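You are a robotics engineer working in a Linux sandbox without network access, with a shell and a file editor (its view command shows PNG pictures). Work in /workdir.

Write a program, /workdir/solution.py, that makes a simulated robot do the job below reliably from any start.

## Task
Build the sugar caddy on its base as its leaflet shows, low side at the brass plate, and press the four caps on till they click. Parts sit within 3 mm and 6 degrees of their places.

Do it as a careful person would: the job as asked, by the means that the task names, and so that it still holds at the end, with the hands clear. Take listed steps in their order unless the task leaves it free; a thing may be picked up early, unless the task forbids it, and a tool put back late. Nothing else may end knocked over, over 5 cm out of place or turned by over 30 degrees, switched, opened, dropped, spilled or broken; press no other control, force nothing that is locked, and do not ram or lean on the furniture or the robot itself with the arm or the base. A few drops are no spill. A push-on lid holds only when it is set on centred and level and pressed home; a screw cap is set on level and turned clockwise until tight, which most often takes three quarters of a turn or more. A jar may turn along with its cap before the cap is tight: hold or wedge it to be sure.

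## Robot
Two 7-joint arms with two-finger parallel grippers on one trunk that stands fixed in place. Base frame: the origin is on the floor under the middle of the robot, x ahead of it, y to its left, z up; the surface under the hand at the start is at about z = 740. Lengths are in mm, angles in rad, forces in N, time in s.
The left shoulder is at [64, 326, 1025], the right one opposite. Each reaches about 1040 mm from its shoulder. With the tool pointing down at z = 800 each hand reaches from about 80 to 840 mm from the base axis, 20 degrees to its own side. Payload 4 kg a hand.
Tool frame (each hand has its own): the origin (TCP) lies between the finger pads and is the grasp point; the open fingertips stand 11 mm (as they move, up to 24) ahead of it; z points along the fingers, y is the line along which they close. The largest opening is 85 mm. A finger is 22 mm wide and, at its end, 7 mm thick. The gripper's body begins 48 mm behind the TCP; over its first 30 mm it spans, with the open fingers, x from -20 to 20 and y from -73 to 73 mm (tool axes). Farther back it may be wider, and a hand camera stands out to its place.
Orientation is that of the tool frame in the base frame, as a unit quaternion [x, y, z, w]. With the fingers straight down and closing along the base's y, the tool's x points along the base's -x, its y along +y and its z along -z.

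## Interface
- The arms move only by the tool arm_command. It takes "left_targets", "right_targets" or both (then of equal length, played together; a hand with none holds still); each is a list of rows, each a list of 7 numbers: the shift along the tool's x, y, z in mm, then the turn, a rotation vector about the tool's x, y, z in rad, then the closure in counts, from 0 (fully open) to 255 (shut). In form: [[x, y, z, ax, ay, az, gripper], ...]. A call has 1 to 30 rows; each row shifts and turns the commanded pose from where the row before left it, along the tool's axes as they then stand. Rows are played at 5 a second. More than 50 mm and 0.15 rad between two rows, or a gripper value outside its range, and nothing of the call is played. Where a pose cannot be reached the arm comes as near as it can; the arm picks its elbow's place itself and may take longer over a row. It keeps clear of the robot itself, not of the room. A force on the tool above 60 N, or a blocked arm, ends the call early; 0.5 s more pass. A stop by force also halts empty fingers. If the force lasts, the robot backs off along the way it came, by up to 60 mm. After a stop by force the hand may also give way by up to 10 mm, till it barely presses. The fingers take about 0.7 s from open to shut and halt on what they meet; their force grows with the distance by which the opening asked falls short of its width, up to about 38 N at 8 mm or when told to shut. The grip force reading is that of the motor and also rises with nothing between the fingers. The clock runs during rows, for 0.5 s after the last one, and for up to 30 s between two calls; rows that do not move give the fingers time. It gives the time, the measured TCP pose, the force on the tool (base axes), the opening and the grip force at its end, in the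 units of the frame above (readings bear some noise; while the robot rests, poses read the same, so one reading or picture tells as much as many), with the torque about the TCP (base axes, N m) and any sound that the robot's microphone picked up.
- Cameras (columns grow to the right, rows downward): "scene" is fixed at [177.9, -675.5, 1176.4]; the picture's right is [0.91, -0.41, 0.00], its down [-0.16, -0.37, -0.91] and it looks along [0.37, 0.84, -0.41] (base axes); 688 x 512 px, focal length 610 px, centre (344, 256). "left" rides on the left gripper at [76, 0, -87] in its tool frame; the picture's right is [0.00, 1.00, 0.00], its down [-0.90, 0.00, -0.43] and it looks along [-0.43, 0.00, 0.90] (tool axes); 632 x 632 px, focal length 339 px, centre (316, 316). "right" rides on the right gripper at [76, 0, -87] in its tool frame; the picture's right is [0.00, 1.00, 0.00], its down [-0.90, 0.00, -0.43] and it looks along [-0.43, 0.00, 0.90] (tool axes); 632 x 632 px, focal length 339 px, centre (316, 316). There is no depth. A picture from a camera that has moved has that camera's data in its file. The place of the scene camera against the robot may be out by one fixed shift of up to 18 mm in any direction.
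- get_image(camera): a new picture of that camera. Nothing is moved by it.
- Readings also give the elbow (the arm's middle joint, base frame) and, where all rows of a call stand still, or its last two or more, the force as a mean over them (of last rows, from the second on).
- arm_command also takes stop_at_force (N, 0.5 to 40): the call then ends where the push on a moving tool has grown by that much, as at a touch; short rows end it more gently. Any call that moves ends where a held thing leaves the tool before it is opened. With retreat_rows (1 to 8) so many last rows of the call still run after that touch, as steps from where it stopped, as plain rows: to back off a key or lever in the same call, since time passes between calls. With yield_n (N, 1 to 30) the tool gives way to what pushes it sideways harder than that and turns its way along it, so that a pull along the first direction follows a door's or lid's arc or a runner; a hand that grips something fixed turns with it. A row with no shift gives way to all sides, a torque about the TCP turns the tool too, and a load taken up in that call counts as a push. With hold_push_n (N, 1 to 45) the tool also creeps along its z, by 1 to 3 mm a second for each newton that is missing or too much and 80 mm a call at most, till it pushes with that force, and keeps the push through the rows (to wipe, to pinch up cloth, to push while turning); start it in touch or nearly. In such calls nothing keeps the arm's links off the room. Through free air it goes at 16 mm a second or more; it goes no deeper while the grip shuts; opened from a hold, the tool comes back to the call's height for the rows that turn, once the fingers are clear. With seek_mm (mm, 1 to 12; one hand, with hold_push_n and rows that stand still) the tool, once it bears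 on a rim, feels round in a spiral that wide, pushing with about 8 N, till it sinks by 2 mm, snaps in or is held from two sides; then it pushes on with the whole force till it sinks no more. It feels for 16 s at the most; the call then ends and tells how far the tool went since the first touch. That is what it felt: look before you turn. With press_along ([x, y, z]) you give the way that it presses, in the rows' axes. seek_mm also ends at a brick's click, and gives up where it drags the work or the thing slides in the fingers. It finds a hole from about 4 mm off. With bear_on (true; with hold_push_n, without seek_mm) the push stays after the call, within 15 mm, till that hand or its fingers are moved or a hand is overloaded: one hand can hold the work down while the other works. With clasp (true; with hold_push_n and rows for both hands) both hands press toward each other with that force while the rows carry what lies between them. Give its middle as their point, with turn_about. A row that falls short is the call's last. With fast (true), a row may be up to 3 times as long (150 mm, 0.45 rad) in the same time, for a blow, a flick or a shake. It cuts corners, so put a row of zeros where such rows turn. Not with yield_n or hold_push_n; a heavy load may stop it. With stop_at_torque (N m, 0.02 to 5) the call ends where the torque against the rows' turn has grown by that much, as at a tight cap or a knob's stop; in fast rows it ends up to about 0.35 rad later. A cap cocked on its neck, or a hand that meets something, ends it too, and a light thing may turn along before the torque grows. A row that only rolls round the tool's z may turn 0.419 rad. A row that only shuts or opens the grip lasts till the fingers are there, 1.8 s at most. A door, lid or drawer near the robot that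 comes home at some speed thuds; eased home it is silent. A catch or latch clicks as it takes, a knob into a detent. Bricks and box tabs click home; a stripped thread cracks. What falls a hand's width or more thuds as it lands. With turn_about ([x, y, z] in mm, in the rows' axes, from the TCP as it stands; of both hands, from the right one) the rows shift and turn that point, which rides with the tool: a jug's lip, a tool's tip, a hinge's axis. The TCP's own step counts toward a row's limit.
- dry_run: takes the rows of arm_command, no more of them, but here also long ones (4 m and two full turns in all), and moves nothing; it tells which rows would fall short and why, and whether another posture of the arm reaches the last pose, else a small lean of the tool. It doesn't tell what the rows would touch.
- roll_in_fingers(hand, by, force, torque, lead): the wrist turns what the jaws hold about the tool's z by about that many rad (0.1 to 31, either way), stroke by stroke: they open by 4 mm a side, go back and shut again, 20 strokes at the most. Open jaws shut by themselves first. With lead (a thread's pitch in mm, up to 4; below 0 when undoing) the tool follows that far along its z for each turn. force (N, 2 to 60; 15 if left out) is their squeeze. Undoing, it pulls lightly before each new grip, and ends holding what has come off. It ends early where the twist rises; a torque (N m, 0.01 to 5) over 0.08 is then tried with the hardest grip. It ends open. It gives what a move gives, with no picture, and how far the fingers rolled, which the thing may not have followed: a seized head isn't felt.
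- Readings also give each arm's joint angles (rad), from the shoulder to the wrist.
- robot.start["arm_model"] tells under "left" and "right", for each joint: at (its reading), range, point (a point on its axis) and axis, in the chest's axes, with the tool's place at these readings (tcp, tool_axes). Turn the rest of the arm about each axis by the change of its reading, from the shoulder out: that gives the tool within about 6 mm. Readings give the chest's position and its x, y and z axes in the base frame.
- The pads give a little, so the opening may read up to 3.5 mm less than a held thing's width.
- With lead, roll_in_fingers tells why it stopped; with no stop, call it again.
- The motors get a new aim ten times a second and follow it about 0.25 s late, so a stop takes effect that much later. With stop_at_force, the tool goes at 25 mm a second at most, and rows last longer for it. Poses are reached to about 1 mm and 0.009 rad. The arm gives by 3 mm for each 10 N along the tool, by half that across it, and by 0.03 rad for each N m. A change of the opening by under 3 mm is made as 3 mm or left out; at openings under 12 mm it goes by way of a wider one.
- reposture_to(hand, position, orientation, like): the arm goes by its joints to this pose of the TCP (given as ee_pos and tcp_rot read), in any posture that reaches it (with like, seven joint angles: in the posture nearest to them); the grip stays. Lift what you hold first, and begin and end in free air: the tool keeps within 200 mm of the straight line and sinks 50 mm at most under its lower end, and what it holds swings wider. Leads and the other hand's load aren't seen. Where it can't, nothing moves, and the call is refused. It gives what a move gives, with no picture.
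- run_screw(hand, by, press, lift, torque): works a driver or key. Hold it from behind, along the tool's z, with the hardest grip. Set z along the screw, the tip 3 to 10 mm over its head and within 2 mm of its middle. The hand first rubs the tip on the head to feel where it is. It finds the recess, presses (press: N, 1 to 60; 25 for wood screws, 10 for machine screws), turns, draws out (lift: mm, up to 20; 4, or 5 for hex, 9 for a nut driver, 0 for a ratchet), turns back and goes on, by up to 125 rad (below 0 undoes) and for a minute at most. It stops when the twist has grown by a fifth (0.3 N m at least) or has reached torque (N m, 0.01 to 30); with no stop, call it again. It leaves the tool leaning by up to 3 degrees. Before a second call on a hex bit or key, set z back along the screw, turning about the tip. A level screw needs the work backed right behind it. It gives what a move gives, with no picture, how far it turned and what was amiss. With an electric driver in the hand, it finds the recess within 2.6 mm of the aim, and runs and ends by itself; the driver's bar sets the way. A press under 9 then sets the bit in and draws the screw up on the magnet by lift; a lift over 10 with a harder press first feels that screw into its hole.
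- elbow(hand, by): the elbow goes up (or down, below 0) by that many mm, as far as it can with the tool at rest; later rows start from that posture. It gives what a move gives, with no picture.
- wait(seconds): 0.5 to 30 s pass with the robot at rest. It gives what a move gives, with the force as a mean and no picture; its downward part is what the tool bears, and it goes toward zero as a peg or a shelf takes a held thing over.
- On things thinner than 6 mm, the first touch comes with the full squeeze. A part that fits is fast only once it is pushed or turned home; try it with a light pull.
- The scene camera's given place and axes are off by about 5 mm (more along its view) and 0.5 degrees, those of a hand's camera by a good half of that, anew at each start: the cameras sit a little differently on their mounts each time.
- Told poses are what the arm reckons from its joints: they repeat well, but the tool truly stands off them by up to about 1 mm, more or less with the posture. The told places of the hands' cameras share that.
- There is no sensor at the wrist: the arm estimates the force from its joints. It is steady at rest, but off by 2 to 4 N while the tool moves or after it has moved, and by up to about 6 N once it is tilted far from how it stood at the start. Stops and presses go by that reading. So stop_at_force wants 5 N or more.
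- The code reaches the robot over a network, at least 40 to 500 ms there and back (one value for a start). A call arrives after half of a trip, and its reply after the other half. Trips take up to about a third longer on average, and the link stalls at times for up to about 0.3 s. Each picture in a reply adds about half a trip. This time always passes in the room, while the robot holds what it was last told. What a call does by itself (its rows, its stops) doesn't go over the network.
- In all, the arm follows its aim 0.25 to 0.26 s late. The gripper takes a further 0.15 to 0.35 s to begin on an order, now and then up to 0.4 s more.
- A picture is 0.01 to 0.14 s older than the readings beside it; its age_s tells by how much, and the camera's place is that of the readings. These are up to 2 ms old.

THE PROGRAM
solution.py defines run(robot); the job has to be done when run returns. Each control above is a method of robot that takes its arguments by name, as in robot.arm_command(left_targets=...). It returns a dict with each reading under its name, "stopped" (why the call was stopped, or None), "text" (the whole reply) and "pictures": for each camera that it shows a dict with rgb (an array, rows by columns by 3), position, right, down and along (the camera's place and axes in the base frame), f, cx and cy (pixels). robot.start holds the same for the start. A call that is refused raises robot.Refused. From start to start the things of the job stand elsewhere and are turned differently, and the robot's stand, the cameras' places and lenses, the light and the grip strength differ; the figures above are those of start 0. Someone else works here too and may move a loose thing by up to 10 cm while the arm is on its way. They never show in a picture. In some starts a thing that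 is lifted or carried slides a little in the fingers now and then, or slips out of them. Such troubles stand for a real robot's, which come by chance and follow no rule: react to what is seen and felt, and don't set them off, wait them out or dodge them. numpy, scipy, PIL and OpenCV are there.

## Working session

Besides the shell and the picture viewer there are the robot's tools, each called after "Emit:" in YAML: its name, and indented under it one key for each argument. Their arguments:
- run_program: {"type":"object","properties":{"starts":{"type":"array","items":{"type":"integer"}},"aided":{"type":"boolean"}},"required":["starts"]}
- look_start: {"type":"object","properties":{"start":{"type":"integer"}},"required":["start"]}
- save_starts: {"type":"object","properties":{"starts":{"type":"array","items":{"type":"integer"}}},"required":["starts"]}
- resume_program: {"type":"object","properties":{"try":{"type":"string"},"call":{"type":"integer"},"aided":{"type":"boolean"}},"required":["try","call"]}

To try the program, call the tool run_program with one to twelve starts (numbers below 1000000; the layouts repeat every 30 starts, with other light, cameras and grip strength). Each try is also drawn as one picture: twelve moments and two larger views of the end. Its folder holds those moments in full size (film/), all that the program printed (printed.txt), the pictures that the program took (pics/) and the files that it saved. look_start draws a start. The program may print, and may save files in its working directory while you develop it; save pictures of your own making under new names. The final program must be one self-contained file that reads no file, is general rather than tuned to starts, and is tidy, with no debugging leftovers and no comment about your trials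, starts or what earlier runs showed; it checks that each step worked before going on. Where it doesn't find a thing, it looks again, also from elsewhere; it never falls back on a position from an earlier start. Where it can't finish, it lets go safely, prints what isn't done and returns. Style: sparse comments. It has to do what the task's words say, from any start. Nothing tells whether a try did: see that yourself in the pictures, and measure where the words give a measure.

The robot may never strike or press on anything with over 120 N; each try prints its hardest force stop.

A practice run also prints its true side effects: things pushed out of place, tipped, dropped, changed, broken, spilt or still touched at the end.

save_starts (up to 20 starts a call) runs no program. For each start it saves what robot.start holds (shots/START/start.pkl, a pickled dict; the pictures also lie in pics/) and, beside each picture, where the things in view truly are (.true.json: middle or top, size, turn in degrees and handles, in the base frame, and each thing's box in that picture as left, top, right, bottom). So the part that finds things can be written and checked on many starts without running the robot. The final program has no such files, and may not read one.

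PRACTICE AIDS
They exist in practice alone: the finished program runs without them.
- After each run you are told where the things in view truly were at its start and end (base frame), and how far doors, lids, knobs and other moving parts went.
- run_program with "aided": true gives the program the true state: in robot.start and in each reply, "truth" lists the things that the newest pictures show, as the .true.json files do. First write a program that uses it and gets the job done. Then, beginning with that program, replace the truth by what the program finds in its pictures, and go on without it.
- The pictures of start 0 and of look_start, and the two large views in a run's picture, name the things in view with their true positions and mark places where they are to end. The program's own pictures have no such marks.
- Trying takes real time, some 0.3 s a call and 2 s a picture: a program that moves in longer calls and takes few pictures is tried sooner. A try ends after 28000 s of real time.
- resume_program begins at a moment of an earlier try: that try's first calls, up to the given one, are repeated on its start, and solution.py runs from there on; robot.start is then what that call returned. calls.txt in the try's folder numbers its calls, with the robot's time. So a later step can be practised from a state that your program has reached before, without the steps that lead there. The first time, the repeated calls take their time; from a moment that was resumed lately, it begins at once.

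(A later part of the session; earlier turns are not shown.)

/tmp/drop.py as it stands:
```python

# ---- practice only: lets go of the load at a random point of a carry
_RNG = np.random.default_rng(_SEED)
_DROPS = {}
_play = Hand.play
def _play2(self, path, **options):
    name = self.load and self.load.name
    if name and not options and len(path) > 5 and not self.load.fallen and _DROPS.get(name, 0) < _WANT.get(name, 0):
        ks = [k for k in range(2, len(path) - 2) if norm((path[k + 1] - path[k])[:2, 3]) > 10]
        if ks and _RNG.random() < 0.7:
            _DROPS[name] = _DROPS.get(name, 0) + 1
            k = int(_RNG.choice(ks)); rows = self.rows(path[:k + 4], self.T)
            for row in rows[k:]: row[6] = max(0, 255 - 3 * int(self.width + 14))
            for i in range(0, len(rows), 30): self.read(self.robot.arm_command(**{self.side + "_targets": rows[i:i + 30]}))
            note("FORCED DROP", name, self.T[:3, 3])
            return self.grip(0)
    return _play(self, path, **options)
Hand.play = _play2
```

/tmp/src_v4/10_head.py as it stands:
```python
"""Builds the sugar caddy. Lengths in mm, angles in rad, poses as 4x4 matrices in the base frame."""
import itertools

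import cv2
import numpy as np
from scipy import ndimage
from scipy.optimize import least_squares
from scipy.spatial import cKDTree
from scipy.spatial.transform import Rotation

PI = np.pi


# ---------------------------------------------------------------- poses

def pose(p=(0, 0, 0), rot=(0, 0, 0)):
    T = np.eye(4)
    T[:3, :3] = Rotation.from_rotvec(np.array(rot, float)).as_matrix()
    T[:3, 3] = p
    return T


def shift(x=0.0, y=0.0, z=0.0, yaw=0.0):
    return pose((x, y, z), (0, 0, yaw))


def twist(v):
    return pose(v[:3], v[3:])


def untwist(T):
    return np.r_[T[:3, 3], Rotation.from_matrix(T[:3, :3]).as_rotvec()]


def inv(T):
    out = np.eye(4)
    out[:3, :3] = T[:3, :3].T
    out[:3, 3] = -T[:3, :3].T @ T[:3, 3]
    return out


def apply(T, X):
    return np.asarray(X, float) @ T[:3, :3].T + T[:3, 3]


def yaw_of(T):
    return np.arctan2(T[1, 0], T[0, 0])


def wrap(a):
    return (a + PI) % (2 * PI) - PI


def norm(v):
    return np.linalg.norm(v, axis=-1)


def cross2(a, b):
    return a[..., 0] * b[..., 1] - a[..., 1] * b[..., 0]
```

```bash
cd /workdir; ls; ls src tools; wc -l src/* solution.py; cat tools/build.sh; cat tools/brief.sh; cat tools/droptest.sh
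```

```text
__pycache__
pics
runs
shots
solution.py
src
start0
tools
view
src:
10_head.py
20_shapes.py
30_kit.py
40_view.py
50_hand.py
60_find.py
65_fallen.py
70_plan.py
80_job.py
90_main.py
dev_extra.py

tools:
base_lib.py
brief.sh
build.sh
case.sh
dev.py
droptest.sh
ed.py
fits.py
mont.py
rect.py
resume.py
show.py
summ.py
    66 src/10_head.py
   124 src/20_shapes.py
   100 src/30_kit.py
   183 src/40_view.py
   211 src/50_hand.py
   186 src/60_find.py
   193 src/65_fallen.py
   286 src/70_plan.py
   801 src/80_job.py
     9 src/90_main.py
    53 src/dev_extra.py
  2212 solution.py
  4424 total
#!/bin/bash
cd /workdir
if [ "$1" = final ]; then cat src/[0-9]*.py | grep -v '# DEV$' > solution.py; else cat src/[0-9]*.py > solution.py; [ -f src/dev_extra.py ] && cat src/dev_extra.py >> solution.py; fi
python3 -m py_compile solution.py && wc -l solution.py
#!/bin/bash
# usage: brief.sh RUN [N]
for d in /workdir/runs/$1_start*; do echo "=========== $(basename $d)"; grep "=====\|SETBACK\|FORCED\|aside\|fallen\|set down\|reposture\|gone\|moved\|cpu\|thud\|taken\|felt" $d/log.txt | cut -c1-130 | head -${2:-60}; echo "dry failures: $(grep -c ' dry ' $d/log.txt)"; done
#!/bin/bash
# usage: droptest.sh WANT STOP
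cd /workdir; tools/build.sh; echo "_SEED=int(time.time()*1000)%100000; _WANT=$1" >> solution.py; cat /tmp/drop.py >> solution.py
cat >> solution.py <<EOT
def _adv(self, _a=Job.advance):
    if sum(b.checked for b in self.built) >= $2: return False
    return _a(self)
Job.advance = _adv
EOT
```

```bash
cd /workdir; cat src/10_head.py src/20_shapes.py src/30_kit.py
```

```text
"""Builds the sugar caddy. Lengths in mm, angles in rad, poses as 4x4 matrices in the base frame."""
import contextlib
import functools
import itertools

import cv2
import numpy as np
from scipy import ndimage
from scipy.optimize import least_squares
from scipy.spatial import cKDTree
from scipy.spatial.transform import Rotation

PI = np.pi


# ---------------------------------------------------------------- poses

def pose(p=(0, 0, 0), rot=(0, 0, 0)):
    T = np.eye(4)
    T[:3, :3] = Rotation.from_rotvec(np.array(rot, float)).as_matrix()
    T[:3, 3] = p
    return T


def shift(x=0.0, y=0.0, z=0.0, yaw=0.0):
    return pose((x, y, z), (0, 0, yaw))


def twist(v):
    return pose(v[:3], v[3:])


def untwist(T):
    return np.r_[T[:3, 3], Rotation.from_matrix(T[:3, :3]).as_rotvec()]


def inv(T):
    out = np.eye(4)
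    out[:3, :3] = T[:3, :3].T
    out[:3, 3] = -T[:3, :3].T @ T[:3, 3]
    return out


def apply(T, X):
    return np.asarray(X, float) @ T[:3, :3].T + T[:3, 3]


def yaw_of(T):
    return np.arctan2(T[1, 0], T[0, 0])


def levelled(T, z):
    return shift(T[0, 3], T[1, 3], z, yaw_of(T))


def wrap(a):
    return (a + PI) % (2 * PI) - PI


def norm(v):
    return np.linalg.norm(v, axis=-1)


def cross2(a, b):
    return a[..., 0] * b[..., 1] - a[..., 1] * b[..., 0]


# ---------------------------------------------------------------- shapes

class Shape:
    """A union of prisms (rings, low, high) along one axis, with sample points on its creases."""

    def __init__(self, prisms, axis=2, step=2.0, plain=()):
        self.order = [0, 1, 2] if axis == 2 else [0, 2, 1] if axis == 1 else [1, 2, 0]
        self.prisms = []
        edges = []
        for k, (rings, lo, hi) in enumerate(list(prisms) + list(plain)):
            a = np.vstack(rings).astype(float)
            b = np.vstack([np.roll(r, -1, axis=0) for r in rings]).astype(float)
            self.prisms.append((a, b, lo, hi))
            if k < len(prisms):
                for p, q in zip(a, b):
                    edges += [((*p, lo), (*q, lo)), ((*p, hi), (*q, hi)), ((*p, lo), (*p, hi))]
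        back = np.argsort(self.order)
        self.corners = np.vstack([np.c_[a, np.full(len(a), h)] for a, _, lo, hi in self.prisms
                                  for h in (lo, hi)])[:, back]
        self.low, self.high = self.corners.min(0), self.corners.max(0)
        self.points = self.dirs = self.out = np.zeros((0, 3))
        self.convex = np.zeros(0, bool)
        if edges:
            self.sample(np.array(edges)[..., back], step)

    def sample(self, edges, step):
        points, dirs = [], []
        for p, q in edges:
            length = norm(q - p)
            if length > 3.5:
                n = max(1, int((length - 2.4) / step + 0.5))
                s = 1.2 + (np.arange(n) + 0.5) * (length - 2.4) / n
                points.append(p + s[:, None] * (q - p) / length)
                dirs.append(np.tile((q - p) / length, (n, 1)))
        points, dirs = np.vstack(points), np.vstack(dirs)
        u = np.cross(dirs, (0.31, 0.53, 0.79))
        u /= norm(u)[:, None]
        a = np.arange(24)[:, None, None] * PI / 12
        around = np.cos(a) * u + np.sin(a) * np.cross(dirs, u)
        solid = self.contains((points + 0.2 * around).reshape(-1, 3)).reshape(24, -1)
        share = solid.mean(0)
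        keep = (abs(share - 0.5) > 0.1) & (share < 0.95)
        out = -(around * solid[..., None]).sum(0)[keep]
        self.points, self.dirs = points[keep], dirs[keep]
        self.out, self.convex = out / norm(out)[:, None], share[keep] < 0.5

    @staticmethod
    def in_rings(a, b, p):
        x, y = p[:, :1], p[:, 1:2]
        spans = (a[:, 1] > y) != (b[:, 1] > y)
        at = a[:, 0] + (y - a[:, 1]) * (b[:, 0] - a[:, 0]) / (b[:, 1] - a[:, 1] + 1e-12)
        return (spans & (x < at)).sum(1) % 2 == 1

    def contains(self, X):
        X = X[:, self.order]
        inside = np.zeros(len(X), bool)
        for a, b, lo, hi in self.prisms:
            inside |= (X[:, 2] > lo) & (X[:, 2] < hi) & self.in_rings(a, b, X)
        return inside

    def distance(self, X):
        """How far each point lies outside the shape."""
        X, least = X[:, self.order], np.inf
        for a, b, lo, hi in self.prisms:
            w, e = X[:, None, :2] - a, b - a
            flat = norm(w - ((w * e).sum(-1) / (e * e).sum(-1)).clip(0, 1)[..., None] * e).min(1)
            along = np.maximum(np.maximum(lo - X[:, 2], X[:, 2] - hi), 0)
            least = np.minimum(least, np.hypot(flat * ~self.in_rings(a, b, X), along))
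        return least

    def hides(self, eye, X):
        """Which lines of sight from eye to X pass through the shape."""
        d = X - eye + 1e-9
        t = (np.array([self.low, self.high])[:, None] - eye) / d
        near = np.flatnonzero(np.maximum(t.min(0).max(1), 0) < np.minimum(t.max(0).min(1), 1))
        eye, d = eye[self.order], d[near][:, self.order]
        hit = np.zeros(len(X), bool)
        for a, b, lo, hi in self.prisms if len(near) else ():
            t = np.sort((np.array([lo, hi]) - eye[2]) / d[:, 2:], axis=1).clip(0, 1)
            p, r = eye[:2] + t[:, :1] * d[:, :2], (t[:, 1:] - t[:, :1]) * d[:, :2]
            w, e = a - p[:, None], b - a
            den = cross2(r[:, None], e) + 1e-12
            s, u = cross2(w, e) / den, cross2(w, r[:, None]) / den
            cuts = ((s >= 0) & (s <= 1) & (u >= 0) & (u <= 1)).any(1)
            hit[near] |= (t[:, 1] > t[:, 0]) & (cuts | self.in_rings(a, b, p))
        return hit

    def outline(self, eye):
        """Sample points, their directions and their outward directions."""
        return self.points - self.out * self.convex[:, None] * ROUNDING, self.dirs, self.out


class Turned(Shape):
    """A convex solid of revolution, given as (radius, height) pairs; its only edge is its silhouette."""

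    def __init__(self, profile):
        radius, height = np.max(profile, axis=0)
        super().__init__([], plain=[([circle(radius - 1.5, 16)], 1, height - 2)])
        self.corners = np.vstack([np.c_[circle(r, 120), np.full(120, z)] for r, z in profile])
        self.low, self.high = self.corners.min(0), self.corners.max(0)

    def distance(self, X):
        return np.hypot(np.maximum(norm(X[:, :2]) - self.high[0], 0),
                        np.maximum(abs(X[:, 2] - self.high[2] / 2) - self.high[2] / 2, 0))

    def outline(self, eye):
        ahead = (self.low + self.high) / 2 - eye
        ahead /= norm(ahead)
        u = np.cross(ahead, (0.79, 0.53, 0.31))
        across = np.array([u, np.cross(ahead, u)]) / norm(u)
        rays, out = self.corners - eye, circle(1, 60) @ across
        outermost = (rays @ out.T / (rays @ ahead)[:, None]).argmax(0)
        return self.corners[outermost], np.cross(ahead, out), out


def box(x0, x1, y0, y1):
    return np.array([(x0, y0), (x1, y0), (x1, y1), (x0, y1)], float)


def circle(r, n=12):
    a = np.arange(n) * 2 * PI / n
    return r * np.c_[np.cos(a), np.sin(a)]


# ---------------------------------------------------------------- the kit

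TABLE, ROUNDING = 740.0, 0.15
HALF_X, HALF_Y = 118.0, 78.0
SOCKET, SOCKET_DEPTH, BASE_THICK = 29.2, 12.0, 20.0
NOTCH_X, NOTCH_Y, SLOT, THICK = 39.3, 26.0, 10.2, 9.0
RACK_FLOOR, RACK_PITCH = TABLE + 12, 48.0


def base_shape():
    rim, h = box(-140, 140, -100, 100), SOCKET / 2
    holes = [box(x - h, x + h, y - h, y + h) for x in (-HALF_X, HALF_X) for y in (-HALF_Y, HALF_Y)]
    return Shape([([rim], -BASE_THICK, -SOCKET_DEPTH), ([rim] + holes, -SOCKET_DEPTH, 0)], step=3.0)


def rack_shape():
    ribs = [box(-50, 50, y - 5.6, y + 5.6) for k in range(4) for y in (RACK_PITCH * k - 11.1, RACK_PITCH * k + 11.1)]
    return Shape([([box(-55, 55, -22, 166)], -12, 0), (ribs, 0, 10)], step=6.0)


def post_shape(height):
    g = SLOT / 2
    grooved = [(-14, -14), (14, -14), (14, -g), (9, -g), (9, g), (14, g), (14, 14),
               (g, 14), (g, 9), (-g, 9), (-g, 14), (-14, 14)]
    return Shape([([box(-14, 14, -14, 14)], 0, SOCKET_DEPTH), ([np.array(grooved)], SOCKET_DEPTH, height)],
                 step=1.5, plain=[([circle(4.6)], height, height + 8.5)])


def top_line(half, height, slope, notches, floor):
    """A board's top edge from +x to -x, with chamfered notches."""
    g, c = SLOT / 2, 1.5
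    line = [(half, height + slope * half)]
    for x in notches:
        line += [(x + g + c, height + slope * (x + g + c)), (x + g, height + slope * (x + g) - c), (x + g, floor),
                 (x - g, floor), (x - g, height + slope * (x - g) - c), (x - g - c, height + slope * (x - g - c))]
    return line + [(-half, height - slope * half)]


def foot_line(half, slots=(), depth=0.0):
    """A board's lower edge from -x to +x, with chamfered corners and slots."""
    g, c = SLOT / 2, 2.0
    line = [(-half, c), (c - half, 0)]
    for x in slots:
        line += [(x - g - c, 0), (x - g, c), (x - g, depth), (x + g, depth), (x + g, c), (x + g + c, 0)]
    return line + [(half - c, 0), (half, c)]


def board(outline):
    return Shape([([np.array(outline, float)], -THICK / 2, THICK / 2)], axis=1)


SLOPE = 32 / (2 * HALF_Y)
SHAPES = {
    "base": base_shape(),
    "rack": rack_shape(),
    "short post": post_shape(64.0),
    "tall post": post_shape(96.0),
    "cap": Turned([(14, 0), (14.7, 1), (14.7, 9), (13.5, 12), (10, 14)]),
    "front board": board(foot_line(108.5) + top_line(108.5, 46, 0, (NOTCH_X, -NOTCH_X), 32)),
    "back board": board(foot_line(108.5) + top_line(108.5, 78, 0, (NOTCH_X, -NOTCH_X), 64)),
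    "end board": board(foot_line(68.5) + top_line(68.5, 62, SLOPE, (NOTCH_Y, -NOTCH_Y), 36)),
    "long divider": board([(-122.5, 36), (-112.5, 36)] + foot_line(112.5) + [(112.5, 36), (122.5, 36)]
                          + top_line(122.5, 50, 0, (NOTCH_X, -NOTCH_X), 25)),
    "sloped divider": board([(-82.5, 32), (-72.5, 32)] + foot_line(72.5, (-NOTCH_Y, NOTCH_Y), 25)
                            + [(72.5, 61), (82.5, 61)] + top_line(82.5, 62, SLOPE, (), 0)),
}
RACKS = (("long divider", "back board", "long divider", "front board"),
         ("sloped divider", "end board", "sloped divider", "end board"))


def width_of(name):
    return 30.0 if name == "cap" else 28.0 if "post" in name else THICK


def top_of(name, x=0.0):
    """The height of a part's top, dowel aside, at x along it."""
    if name in ("end board", "sloped divider"):
        return 62 + SLOPE * x
    return {"short post": 64.0, "tall post": 96.0}.get(name, SHAPES[name].high[2])


def corners(z_front, z_back, sides):
    """Poses at the base's corners, turned so that a post's grooves face its neighbours."""
    yaws = {(-1, -1): 0, (1, -1): PI / 2, (1, 1): PI, (-1, 1): -PI / 2}
    return [shift(x * HALF_X, y * HALF_Y, z_back if y > 0 else z_front, yaw)
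            for (x, y), yaw in yaws.items() if y in sides]


# The leaflet's steps: a part, its places on the base (the plate is at -y), and the height at which it enters.
STEPS = (
    ("short post", corners(-SOCKET_DEPTH, -SOCKET_DEPTH, [-1]), SOCKET_DEPTH),
    ("tall post", corners(-SOCKET_DEPTH, -SOCKET_DEPTH, [1]), SOCKET_DEPTH),
    ("front board", [shift(y=-HALF_Y)], 52),
    ("back board", [shift(y=HALF_Y)], 84),
    ("end board", [shift(x=x, yaw=PI / 2) for x in (-HALF_X, HALF_X)], 84),
    ("long divider", [shift(y=y) for y in (-NOTCH_Y, NOTCH_Y)], 70),
    ("sloped divider", [shift(x=x, yaw=PI / 2) for x in (-NOTCH_X, NOTCH_X)], 78),
    ("cap", corners(52, 84, [-1, 1]), 8),
)
```

```bash
cd /workdir; cat src/40_view.py src/50_hand.py
```

```text
# ---------------------------------------------------------------- pictures and edge fitting

class Body:
    def __init__(self, name, shape, T=None):
        self.name, self.shape, self.T = name, shape, T
        self.place = None
        self.checked = self.clicked = self.for_tall_post = self.fallen = False


def gaps(X, bodies, limit):
    """Each point's distance from the nearest of the bodies, up to the limit."""
    least = np.full(len(X), float(limit))
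    for body in bodies:
        q = apply(inv(body.T), X)
        near = np.flatnonzero(((q > body.shape.low - limit) & (q < body.shape.high + limit)).all(1))
        if len(near):
            least[near] = np.minimum(least[near], body.shape.distance(q[near]))
    return least


class View:
    """One picture with its camera pose; `blocked` marks the pixels that the gripper covers."""

    def __init__(self, picture, T, blocked=None):
        self.T, self.f = T, picture["f"]
        self.centre = np.array([picture["cx"], picture["cy"]]) - 0.5
        self.rgb = picture["rgb"]
        self.smooth = cv2.GaussianBlur(self.rgb.astype(np.float32), (0, 0), 0.7)
        self.size = np.array(self.rgb.shape[1::-1])
        self.blocked = np.zeros(self.rgb.shape[:2], bool) if blocked is None else blocked
        self.masks = None

    def project(self, X):
        q = apply(inv(self.T), X)
        return q[..., :2] / np.maximum(q[..., 2:], 1e-3) * self.f + self.centre

    def on_plane(self, uv, z):
        ray = np.concatenate([(uv - self.centre) / self.f, np.ones_like(uv[..., :1])], -1) @ self.T[:3, :3].T
        return self.T[:3, 3] + ray * (z - self.T[2, 3]) / ray[..., 2:]

    def shows(self, uv, margin=3):
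        ok = ((uv > margin) & (uv < self.size - 1 - margin)).all(-1)
        i = np.where(ok[..., None], uv, 0).round().astype(int)
        return ok & ~self.blocked[i[..., 1], i[..., 0]]

    def read(self, uv, image=None):
        image = self.smooth if image is None else image
        flat = np.clip(uv, -10, 2000).reshape(-1, 2).astype(np.float32)
        n = len(flat)
        grid = np.concatenate([flat, np.zeros((-n % 512 + 512, 2), np.float32)]).reshape(-1, 512, 2)
        out = cv2.remap(image, grid, None, cv2.INTER_LINEAR, borderMode=cv2.BORDER_REPLICATE)
        return out.reshape(-1, *image.shape[2:])[:n].reshape(uv.shape[:-1] + image.shape[2:])

    def clear(self, X, scene):
        """Which points are in the picture and not hidden by a body of the scene."""
        ok = self.shows(self.project(X))
        for body in scene:
            back, i = inv(body.T), np.flatnonzero(ok)
            ok[i] = ~body.shape.hides(apply(back, self.T[:3, 3]), apply(back, X[i]))
        return ok

    def edges(self, bodies, scene):
        """The visible edge samples of the bodies: points, pixels, image normals."""
        found = []
        for body in bodies:
            X, d, out = body.shape.outline(apply(inv(body.T), self.T[:3, 3]))
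            R = body.T[:3, :3]
            found.append((apply(body.T, X), d @ R.T, out @ R.T))
        X, d, out = (np.vstack(v) for v in zip(*found))
        ok = self.clear(X + 0.45 * out, list(bodies) + [b for b in scene if b not in bodies])
        X, d = X[ok], d[ok]
        uv = self.project(X)
        along = self.project(X + 0.5 * d) - uv
        ok = norm(along) > 0.15 * self.f * 0.5 / norm(X - self.T[:3, 3])
        along = along[ok] / norm(along[ok])[:, None]
        return X[ok], uv[ok], along[:, ::-1] * (-1, 1)

    def profiles(self, uv, normal, reach):
        """Edge strength along each normal, every half pixel, and the brightness there."""
        s = np.arange(-2 * reach - 1, 2 * reach + 2) * 0.5
        along = normal[:, ::-1] * (1, -1)
        line = uv[:, None] + s[:, None] * normal[:, None]
        colour = sum(self.read(line + k * along[:, None]) for k in (-1.5, 0, 1.5)) / 3
        slope = norm(colour[:, 2:] - colour[:, :-2])
        return slope * self.shows(line[:, 1:-1], 1), colour[:, 1:-1].mean(-1)

    def jacobian(self, X, normal, pivot):
        """Pixels along the normal for each unit of twist in the pivot's frame."""
        q = apply(inv(self.T), X)
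        g = np.c_[normal, -(normal * q[:, :2]).sum(1) / q[:, 2]] * (self.f / q[:, 2:])
        g = g @ self.T[:3, :3].T @ pivot[:3, :3]
        return np.c_[g, np.cross(apply(inv(pivot), X), g)]


class Fit:
    def __init__(self, move, support, count, info):
        self.move, self.support, self.count, self.info = move, support, count, info


def edge_weight(slope, light):
    c = slope / (light + 25)
    return c * c / (c * c + 0.035 ** 2)


def move_bodies(bodies, M):
    for body in bodies:
        body.T = twist(untwist(M @ body.T))


def search_edges(views, bodies, scene, pivot, sigma):
    """The twist within about 2.5 sigma that lays the most edge samples on picture edges."""
    rows, reach = [], 24
    for view in views:
        X, uv, normal = view.edges(bodies, scene)
        pick = slice(None, None, 1 + len(X) * len(views) // 500)
        slope, light = view.profiles(uv[pick], normal[pick], reach)
        ridge = slope >= ndimage.maximum_filter1d(slope, 3, axis=1)
        rows.append((view.jacobian(X[pick], normal[pick], pivot), edge_weight(slope, light) * ridge))
    J, score = (np.vstack(v) for v in zip(*rows))
    if len(J) < 8:
        return np.zeros(6)
    rng, index = np.random.default_rng(0), np.arange(len(J))
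    best, spread = np.zeros((1, 6)), np.array(sigma, float)
    widest = np.sqrt(((J * spread) ** 2).sum(1).mean())
    for level in range(6):
        blur = max(0.8, 0.3 * widest * 0.55 ** level)
        k = np.arange(-int(6 * blur), int(6 * blur) + 1) * 0.5
        soft = ndimage.grey_dilation(np.log(score + 1e-3), structure=-0.5 * (k[None] / blur) ** 2, mode="nearest")
        soft = np.exp(soft)
        trial = np.repeat(best, 2400 // len(best), 0)
        trial = np.vstack([best, trial + rng.normal(size=trial.shape) * spread])
        at = (2 * (trial @ J.T + reach)).round().clip(0, 4 * reach).astype(int)
        value = soft[index, at].mean(1) - 0.004 * ((trial / sigma) ** 2).sum(1)
        best = trial[np.argsort(-value)[:40 if level < 3 else 8]]
        spread = spread * 0.45
    return best[0]


def fit_edges(views, bodies, scene, pivot, sigma, search=True):
    """Moves the bodies as one onto the pictures' edges; sigma is the prior in the pivot's axes."""
    sigma = np.array(sigma, float)
    total = search_edges(views, bodies, scene, pivot, sigma) if search else np.zeros(6)
    move_bodies(bodies, pivot @ twist(total) @ inv(pivot))
    support, count, info = 0.0, 0, np.zeros((6, 6))
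    for widths in ((2.0, 1.5, 1.2), (1.2, 1.0, 0.8), (0.8, 0.7, 0.7)):
        rows = []
        for view in views:
            X, uv, normal = view.edges(bodies, scene)
            slope, light = view.profiles(uv, normal, 5)
            a, b, c = slope[:, :-2], slope[:, 1:-1], slope[:, 2:]
            at = np.arange(-9, 10) * 0.5 + 0.25 * (c - a) / np.maximum(2 * b - a - c, 1e-6)
            weight = edge_weight(b, light[:, 1:-1]) * ((b > a) & (b >= c) & (a > 0) & (c > 0))
            rows.append((view.jacobian(X, normal, pivot @ twist(total)), at.clip(-9, 9), weight,
                         uncrowded(uv, normal)))
        J, at, weight, alone = (np.concatenate(v) for v in zip(*rows))
        if len(J) < 8:
            break
        step, index = np.zeros(6), np.arange(len(J))
        for width in widths * 2:
            miss = at - (J @ step)[:, None]
            vote = weight / (1 + (miss / width) ** 2) ** 2
            k = vote.argmax(1)
            w = vote[index, k] * alone
            info = J.T @ (J * w[:, None])
            step = np.linalg.solve(info + np.diag(sigma ** -2), J.T @ (w * at[index, k]) - total / sigma ** 2)
        near = (weight * (abs(miss) < 1.3)).max(1)
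        support, count = float((near * alone).sum() / alone.sum()), len(J)
        before, total = twist(total), untwist(twist(total) @ twist(step))
        move_bodies(bodies, pivot @ twist(total) @ inv(before) @ inv(pivot))
    return Fit(total, support, count, info)


def uncrowded(uv, normal):
    """A low weight for samples with another edge of the model running close beside them."""
    weight = np.ones(len(uv))
    if len(uv) > 1:
        i, j = cKDTree(uv).query_pairs(4.5, output_type="ndarray").T
        gap = abs(((uv[i] - uv[j]) * normal[i]).sum(1))
        close = (gap > 0.4) & (gap < 3.2) & (abs((normal[i] * normal[j]).sum(1)) > 0.8)
        weight[i[close]] = weight[j[close]] = 0.1
    return weight


# ---------------------------------------------------------------- the hands

DOWN = pose(rot=(0, PI, 0))
MOUNT = pose((76.2, 0, -86.7), (0, -np.arcsin(0.43), 0)) @ shift(yaw=PI / 2)
WRIST, UPPER_ARM, FOREARM = 309.0, 421.0, 314.0
PILLARS = np.array([(-80, 0), (60, 330), (60, -330)])


class Setback(Exception):
    """A step that did not work out."""


class Rethink(Setback):
    """A plan that has to be changed, though nothing has moved."""


def tool_pose(p, heading, tilt=0.0):
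    """Fingers down, the camera looking along the heading; tilt raises the camera's side."""
    return shift(*p, heading) @ pose(rot=(0, tilt, 0)) @ DOWN


def heading_of(T):
    return np.arctan2(-T[0, 1], T[1, 1])


def tilt_of(T):
    return -np.arcsin((shift(yaw=-heading_of(T)) @ T)[0, 2])


def camera_over(p, heading, tilt):
    """The tool pose that puts the camera at p."""
    T = tool_pose((0, 0, 0), heading, tilt)
    return shift(*(np.array(p) - apply(T, MOUNT[:3, 3]))) @ T


def tip_reach(opening):
    """How far the fingertips stand ahead of the TCP."""
    return np.interp(opening, (0, 18, 30, 42, 55, 70, 85), (24, 23.8, 23.0, 21.7, 19.5, 16, 11))


def tips_on(p, heading, tilt):
    """The pose of shut fingers that bear on the point p."""
    return tool_pose(p, heading, tilt) @ shift(x=np.clip(70 * tilt, -9.5, 9.5), z=-tip_reach(0))


def gripper_blocks(opening):
    """Convex blocks, as corner points in the tool frame, that cover the fingers and the palm."""
    y, z = opening / 2, tip_reach(opening)
    knuckle = np.interp(opening, (0, 18, 50, 85), (-64, -70, -81, -93))
    outer = np.interp(opening, (0, 18, 50, 85), (63, 67, 73, 73))
    sides = [(11, [(y, z), (y + 7, z), (y + 13, z - 7), (y + 14, z - 40), (y, z - 40)]),
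             (14, [(y + 14, z - 40), (y + 33, z - 45), (outer, knuckle), (outer - 20, knuckle - 8), (y, z - 50)]),
             (19.5, [(y + 1, z - 38), (y + 13, z - 38), (26, -85), (2, -85)])]
    blocks = [np.array([(x, s * a, b) for x in (-half, half) for a, b in ring])
              for half, ring in sides for s in (-1, 1)]
    return blocks + [np.array(list(itertools.product((-20, 20), (-24, 24), (-48, -90))), float)]


def between(A, B, turn=None, step=45.0, swing=0.14):
    """Poses from A (left out) to B, turning about the vertical by `turn` or else the short way."""
    if turn is None:
        turn = wrap(heading_of(B) - heading_of(A))
    rest = untwist(inv(shift(yaw=turn) @ A) @ B)[3:]
    travel = B[:3, 3] - A[:3, 3]
    n = int(max(1, np.ceil(norm(travel) / step), np.ceil((abs(turn) + norm(rest)) / swing)))
    out = []
    for k in np.arange(1, n + 1) / n:
        T = shift(yaw=turn * k) @ A @ pose(rot=rest * k)
        T[:3, 3] = A[:3, 3] + travel * k
        out.append(T)
    return out


def at_height(T, z):
    return shift(z=z - T[2, 3]) @ T


class Hand:
    def __init__(self, robot, side):
        self.robot, self.side = robot, side
        self.sign = 1 if side == "left" else -1
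        chest = np.array(robot.start["chest position"])
        self.shoulder = chest + robot.start["arm_model"][side]["point"][1]
        self.lens = np.eye(4)
        self.closure = 0
        self.load, self.width, self.hold, self.first_hold = None, 0.0, np.eye(4), np.eye(4)
        self.bias = np.zeros(3)
        self.heard = ""
        self.read(robot.start)

    def read(self, reply):
        turn = Rotation.from_quat(reply[self.side + "_tcp_rot"]).as_rotvec()
        self.T = pose(reply[self.side + "_ee_pos"] + self.bias, turn)
        self.opening = reply[self.side + "_opening"]
        self.force = np.array(reply[self.side + "_force"])
        self.joints = reply[self.side + "_joint angles"]
        self.elbow = np.array(reply[self.side + "_elbow"])
        self.heard += str(reply.get("heard") or "")
        if self.load:
            self.load.T = self.T @ self.hold
        return reply

    def rows(self, path, start):
        steps = [untwist(inv(A) @ B) for A, B in zip([start] + path[:-1], path)]
        return [[*map(float, step), self.closure] for step in steps]

    def play(self, path, **options):
        """Plays a list of tool poses, taken as steps from the present reading."""
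        rows = self.rows(path, self.T)
        for i in range(0, len(rows), 30):
            reply = self.read(self.robot.arm_command(**{self.side + "_targets": rows[i:i + 30]}, **options))
            if reply["stopped"]:
                break
        return reply

    def line(self, T, step=45.0, **options):
        return self.play(between(self.T, T, step=step), **options)

    def trim(self, point, move):
        """A small shift and turn about a point, in base axes.

        The arm skips steps under 1 mm or 0.009 rad, so it swings out and back along the axes concerned."""
        T = pose(point + move[:3], move[3:]) @ shift(*-point) @ self.T
        step = np.sign(move) * (2.4, 2.4, 0, 0, 0, 0.02)
        self.play([pose(T[:3, 3] - k * step[:3], -k * step[3:]) @ shift(*-T[:3, 3]) @ T for k in (2, 1, 0)])

    def grip(self, opening):
        """Drives the fingers to an opening; 0 shuts them with the full force."""
        self.closure = int(round(np.clip(255 - 3 * opening, 0, 255)))
        return self.play([self.T] * 2)

    def hears(self, *words):
        return any(word in self.heard for word in words)

    def feels(self, width):
        return -4 < self.opening - width < 1 + 0.06 * width

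    def take(self, part, hold, width):
        self.load, self.width, self.hold, self.first_hold = part, width, hold, hold
        part.T = self.T @ hold

    def posture(self, T):
        """With the elbow up: the wrist's distance, its bend and roll, and the forearm's bearing."""
        to_wrist = apply(T, (0, 0, -WRIST)) - self.shoulder
        d = norm(to_wrist)
        ahead = to_wrist / d
        up = np.array([0, 0, 1]) - ahead[2] * ahead
        a = np.arccos(np.clip((d * d + UPPER_ARM ** 2 - FOREARM ** 2) / (2 * d * UPPER_ARM), -1, 1))
        forearm = to_wrist - UPPER_ARM * (np.cos(a) * ahead + np.sin(a) * up / norm(up))
        f = forearm @ T[:3, :3] / norm(forearm)
        return d, np.arccos(f[2]), -self.sign * np.arctan2(f[1], f[0]), np.arctan2(to_wrist[1], to_wrist[0])

    def strain(self, T):
        """0 for an easy pose, about 1 for a doubtful one, 10 and more out of reach."""
        d, bend, roll, _ = self.posture(T)
        near = norm(T[:2, 3] - np.linspace(0, WRIST, 4)[:, None, None] * T[:2, 2] - PILLARS).min()
        excess = ((d - 660) / 50, (330 - d) / 50, (bend - 1.75) / 0.2, (abs(roll) - 2.4) / 0.6, (190 - near) / 40)
        return sum(max(0, v) ** 2 for v in excess) + 10 * (d > 728)

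    def turns_to(self, T, start, roll, bearing):
        """The turns about the vertical that lead to T, the one that suits the wrist first."""
        _, _, new_roll, new_bearing = self.posture(T)
        wanted = -self.sign * (new_roll - roll) + wrap(new_bearing - bearing)
        short = wrap(heading_of(T) - heading_of(start))
        return sorted((short, short - np.copysign(2 * PI, short)), key=lambda turn: abs(turn - wanted))

    def turns(self, T):
        forearm = apply(self.T, (0, 0, -WRIST)) - self.elbow
        return self.turns_to(T, self.T, self.joints[6], np.arctan2(forearm[1], forearm[0]))

    def reaches(self, path):
        """Asks the robot whether it could follow the path from where it is."""
        path = path[::-1][::len(path) // 30 + 1][::-1]
        try:
            return "every row is in reach" in self.robot.dry_run(
                **{self.side + "_targets": self.rows(path, self.T)})["text"]
        except self.robot.Refused:
            return False

    def reposture(self, T):
        """Goes to T by the joints, with the elbow upright if that can be done."""
        goal = dict(position=T[:3, 3].tolist(), orientation=Rotation.from_matrix(T[:3, :3]).as_quat().tolist())
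        for like in (dict(like=[-0.6 * self.sign, 0.2, 0, 1.6, 0, 1.3, 0]), {}):
            with contextlib.suppress(self.robot.Refused):
                return self.read(self.robot.reposture_to(hand=self.side, **goal, **like))
        raise Setback(f"the {self.side} arm finds no way aside")

    def look(self):
        picture = self.robot.get_image(camera=self.side)["pictures"][self.side]
        view = self.view(picture)
        self.bias += view.tool[:3, 3] - self.T[:3, 3]
        self.T = view.tool
        if self.load:
            self.load.T = self.T @ self.hold
        return view

    def view(self, picture):
        axes = np.array([picture["right"], picture["down"], picture["along"]]).T
        told = pose(picture["position"], Rotation.from_matrix(axes).as_rotvec())
        view = View(picture, told @ self.lens)
        view.told, view.tool, view.hand = told, told @ inv(MOUNT), self
        mask = np.zeros(view.blocked.shape, np.uint8)
        for block in gripper_blocks(self.opening):
            block = block.copy()
            block[:, 2] = np.maximum(block[:, 2], -85)
            uv = view.project(apply(view.tool, block))
            cv2.fillConvexPoly(mask, cv2.convexHull(uv.round().astype(np.int32)), 1)
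        view.blocked = cv2.dilate(mask, np.ones((7, 7), np.uint8)) > 0
        return view
```

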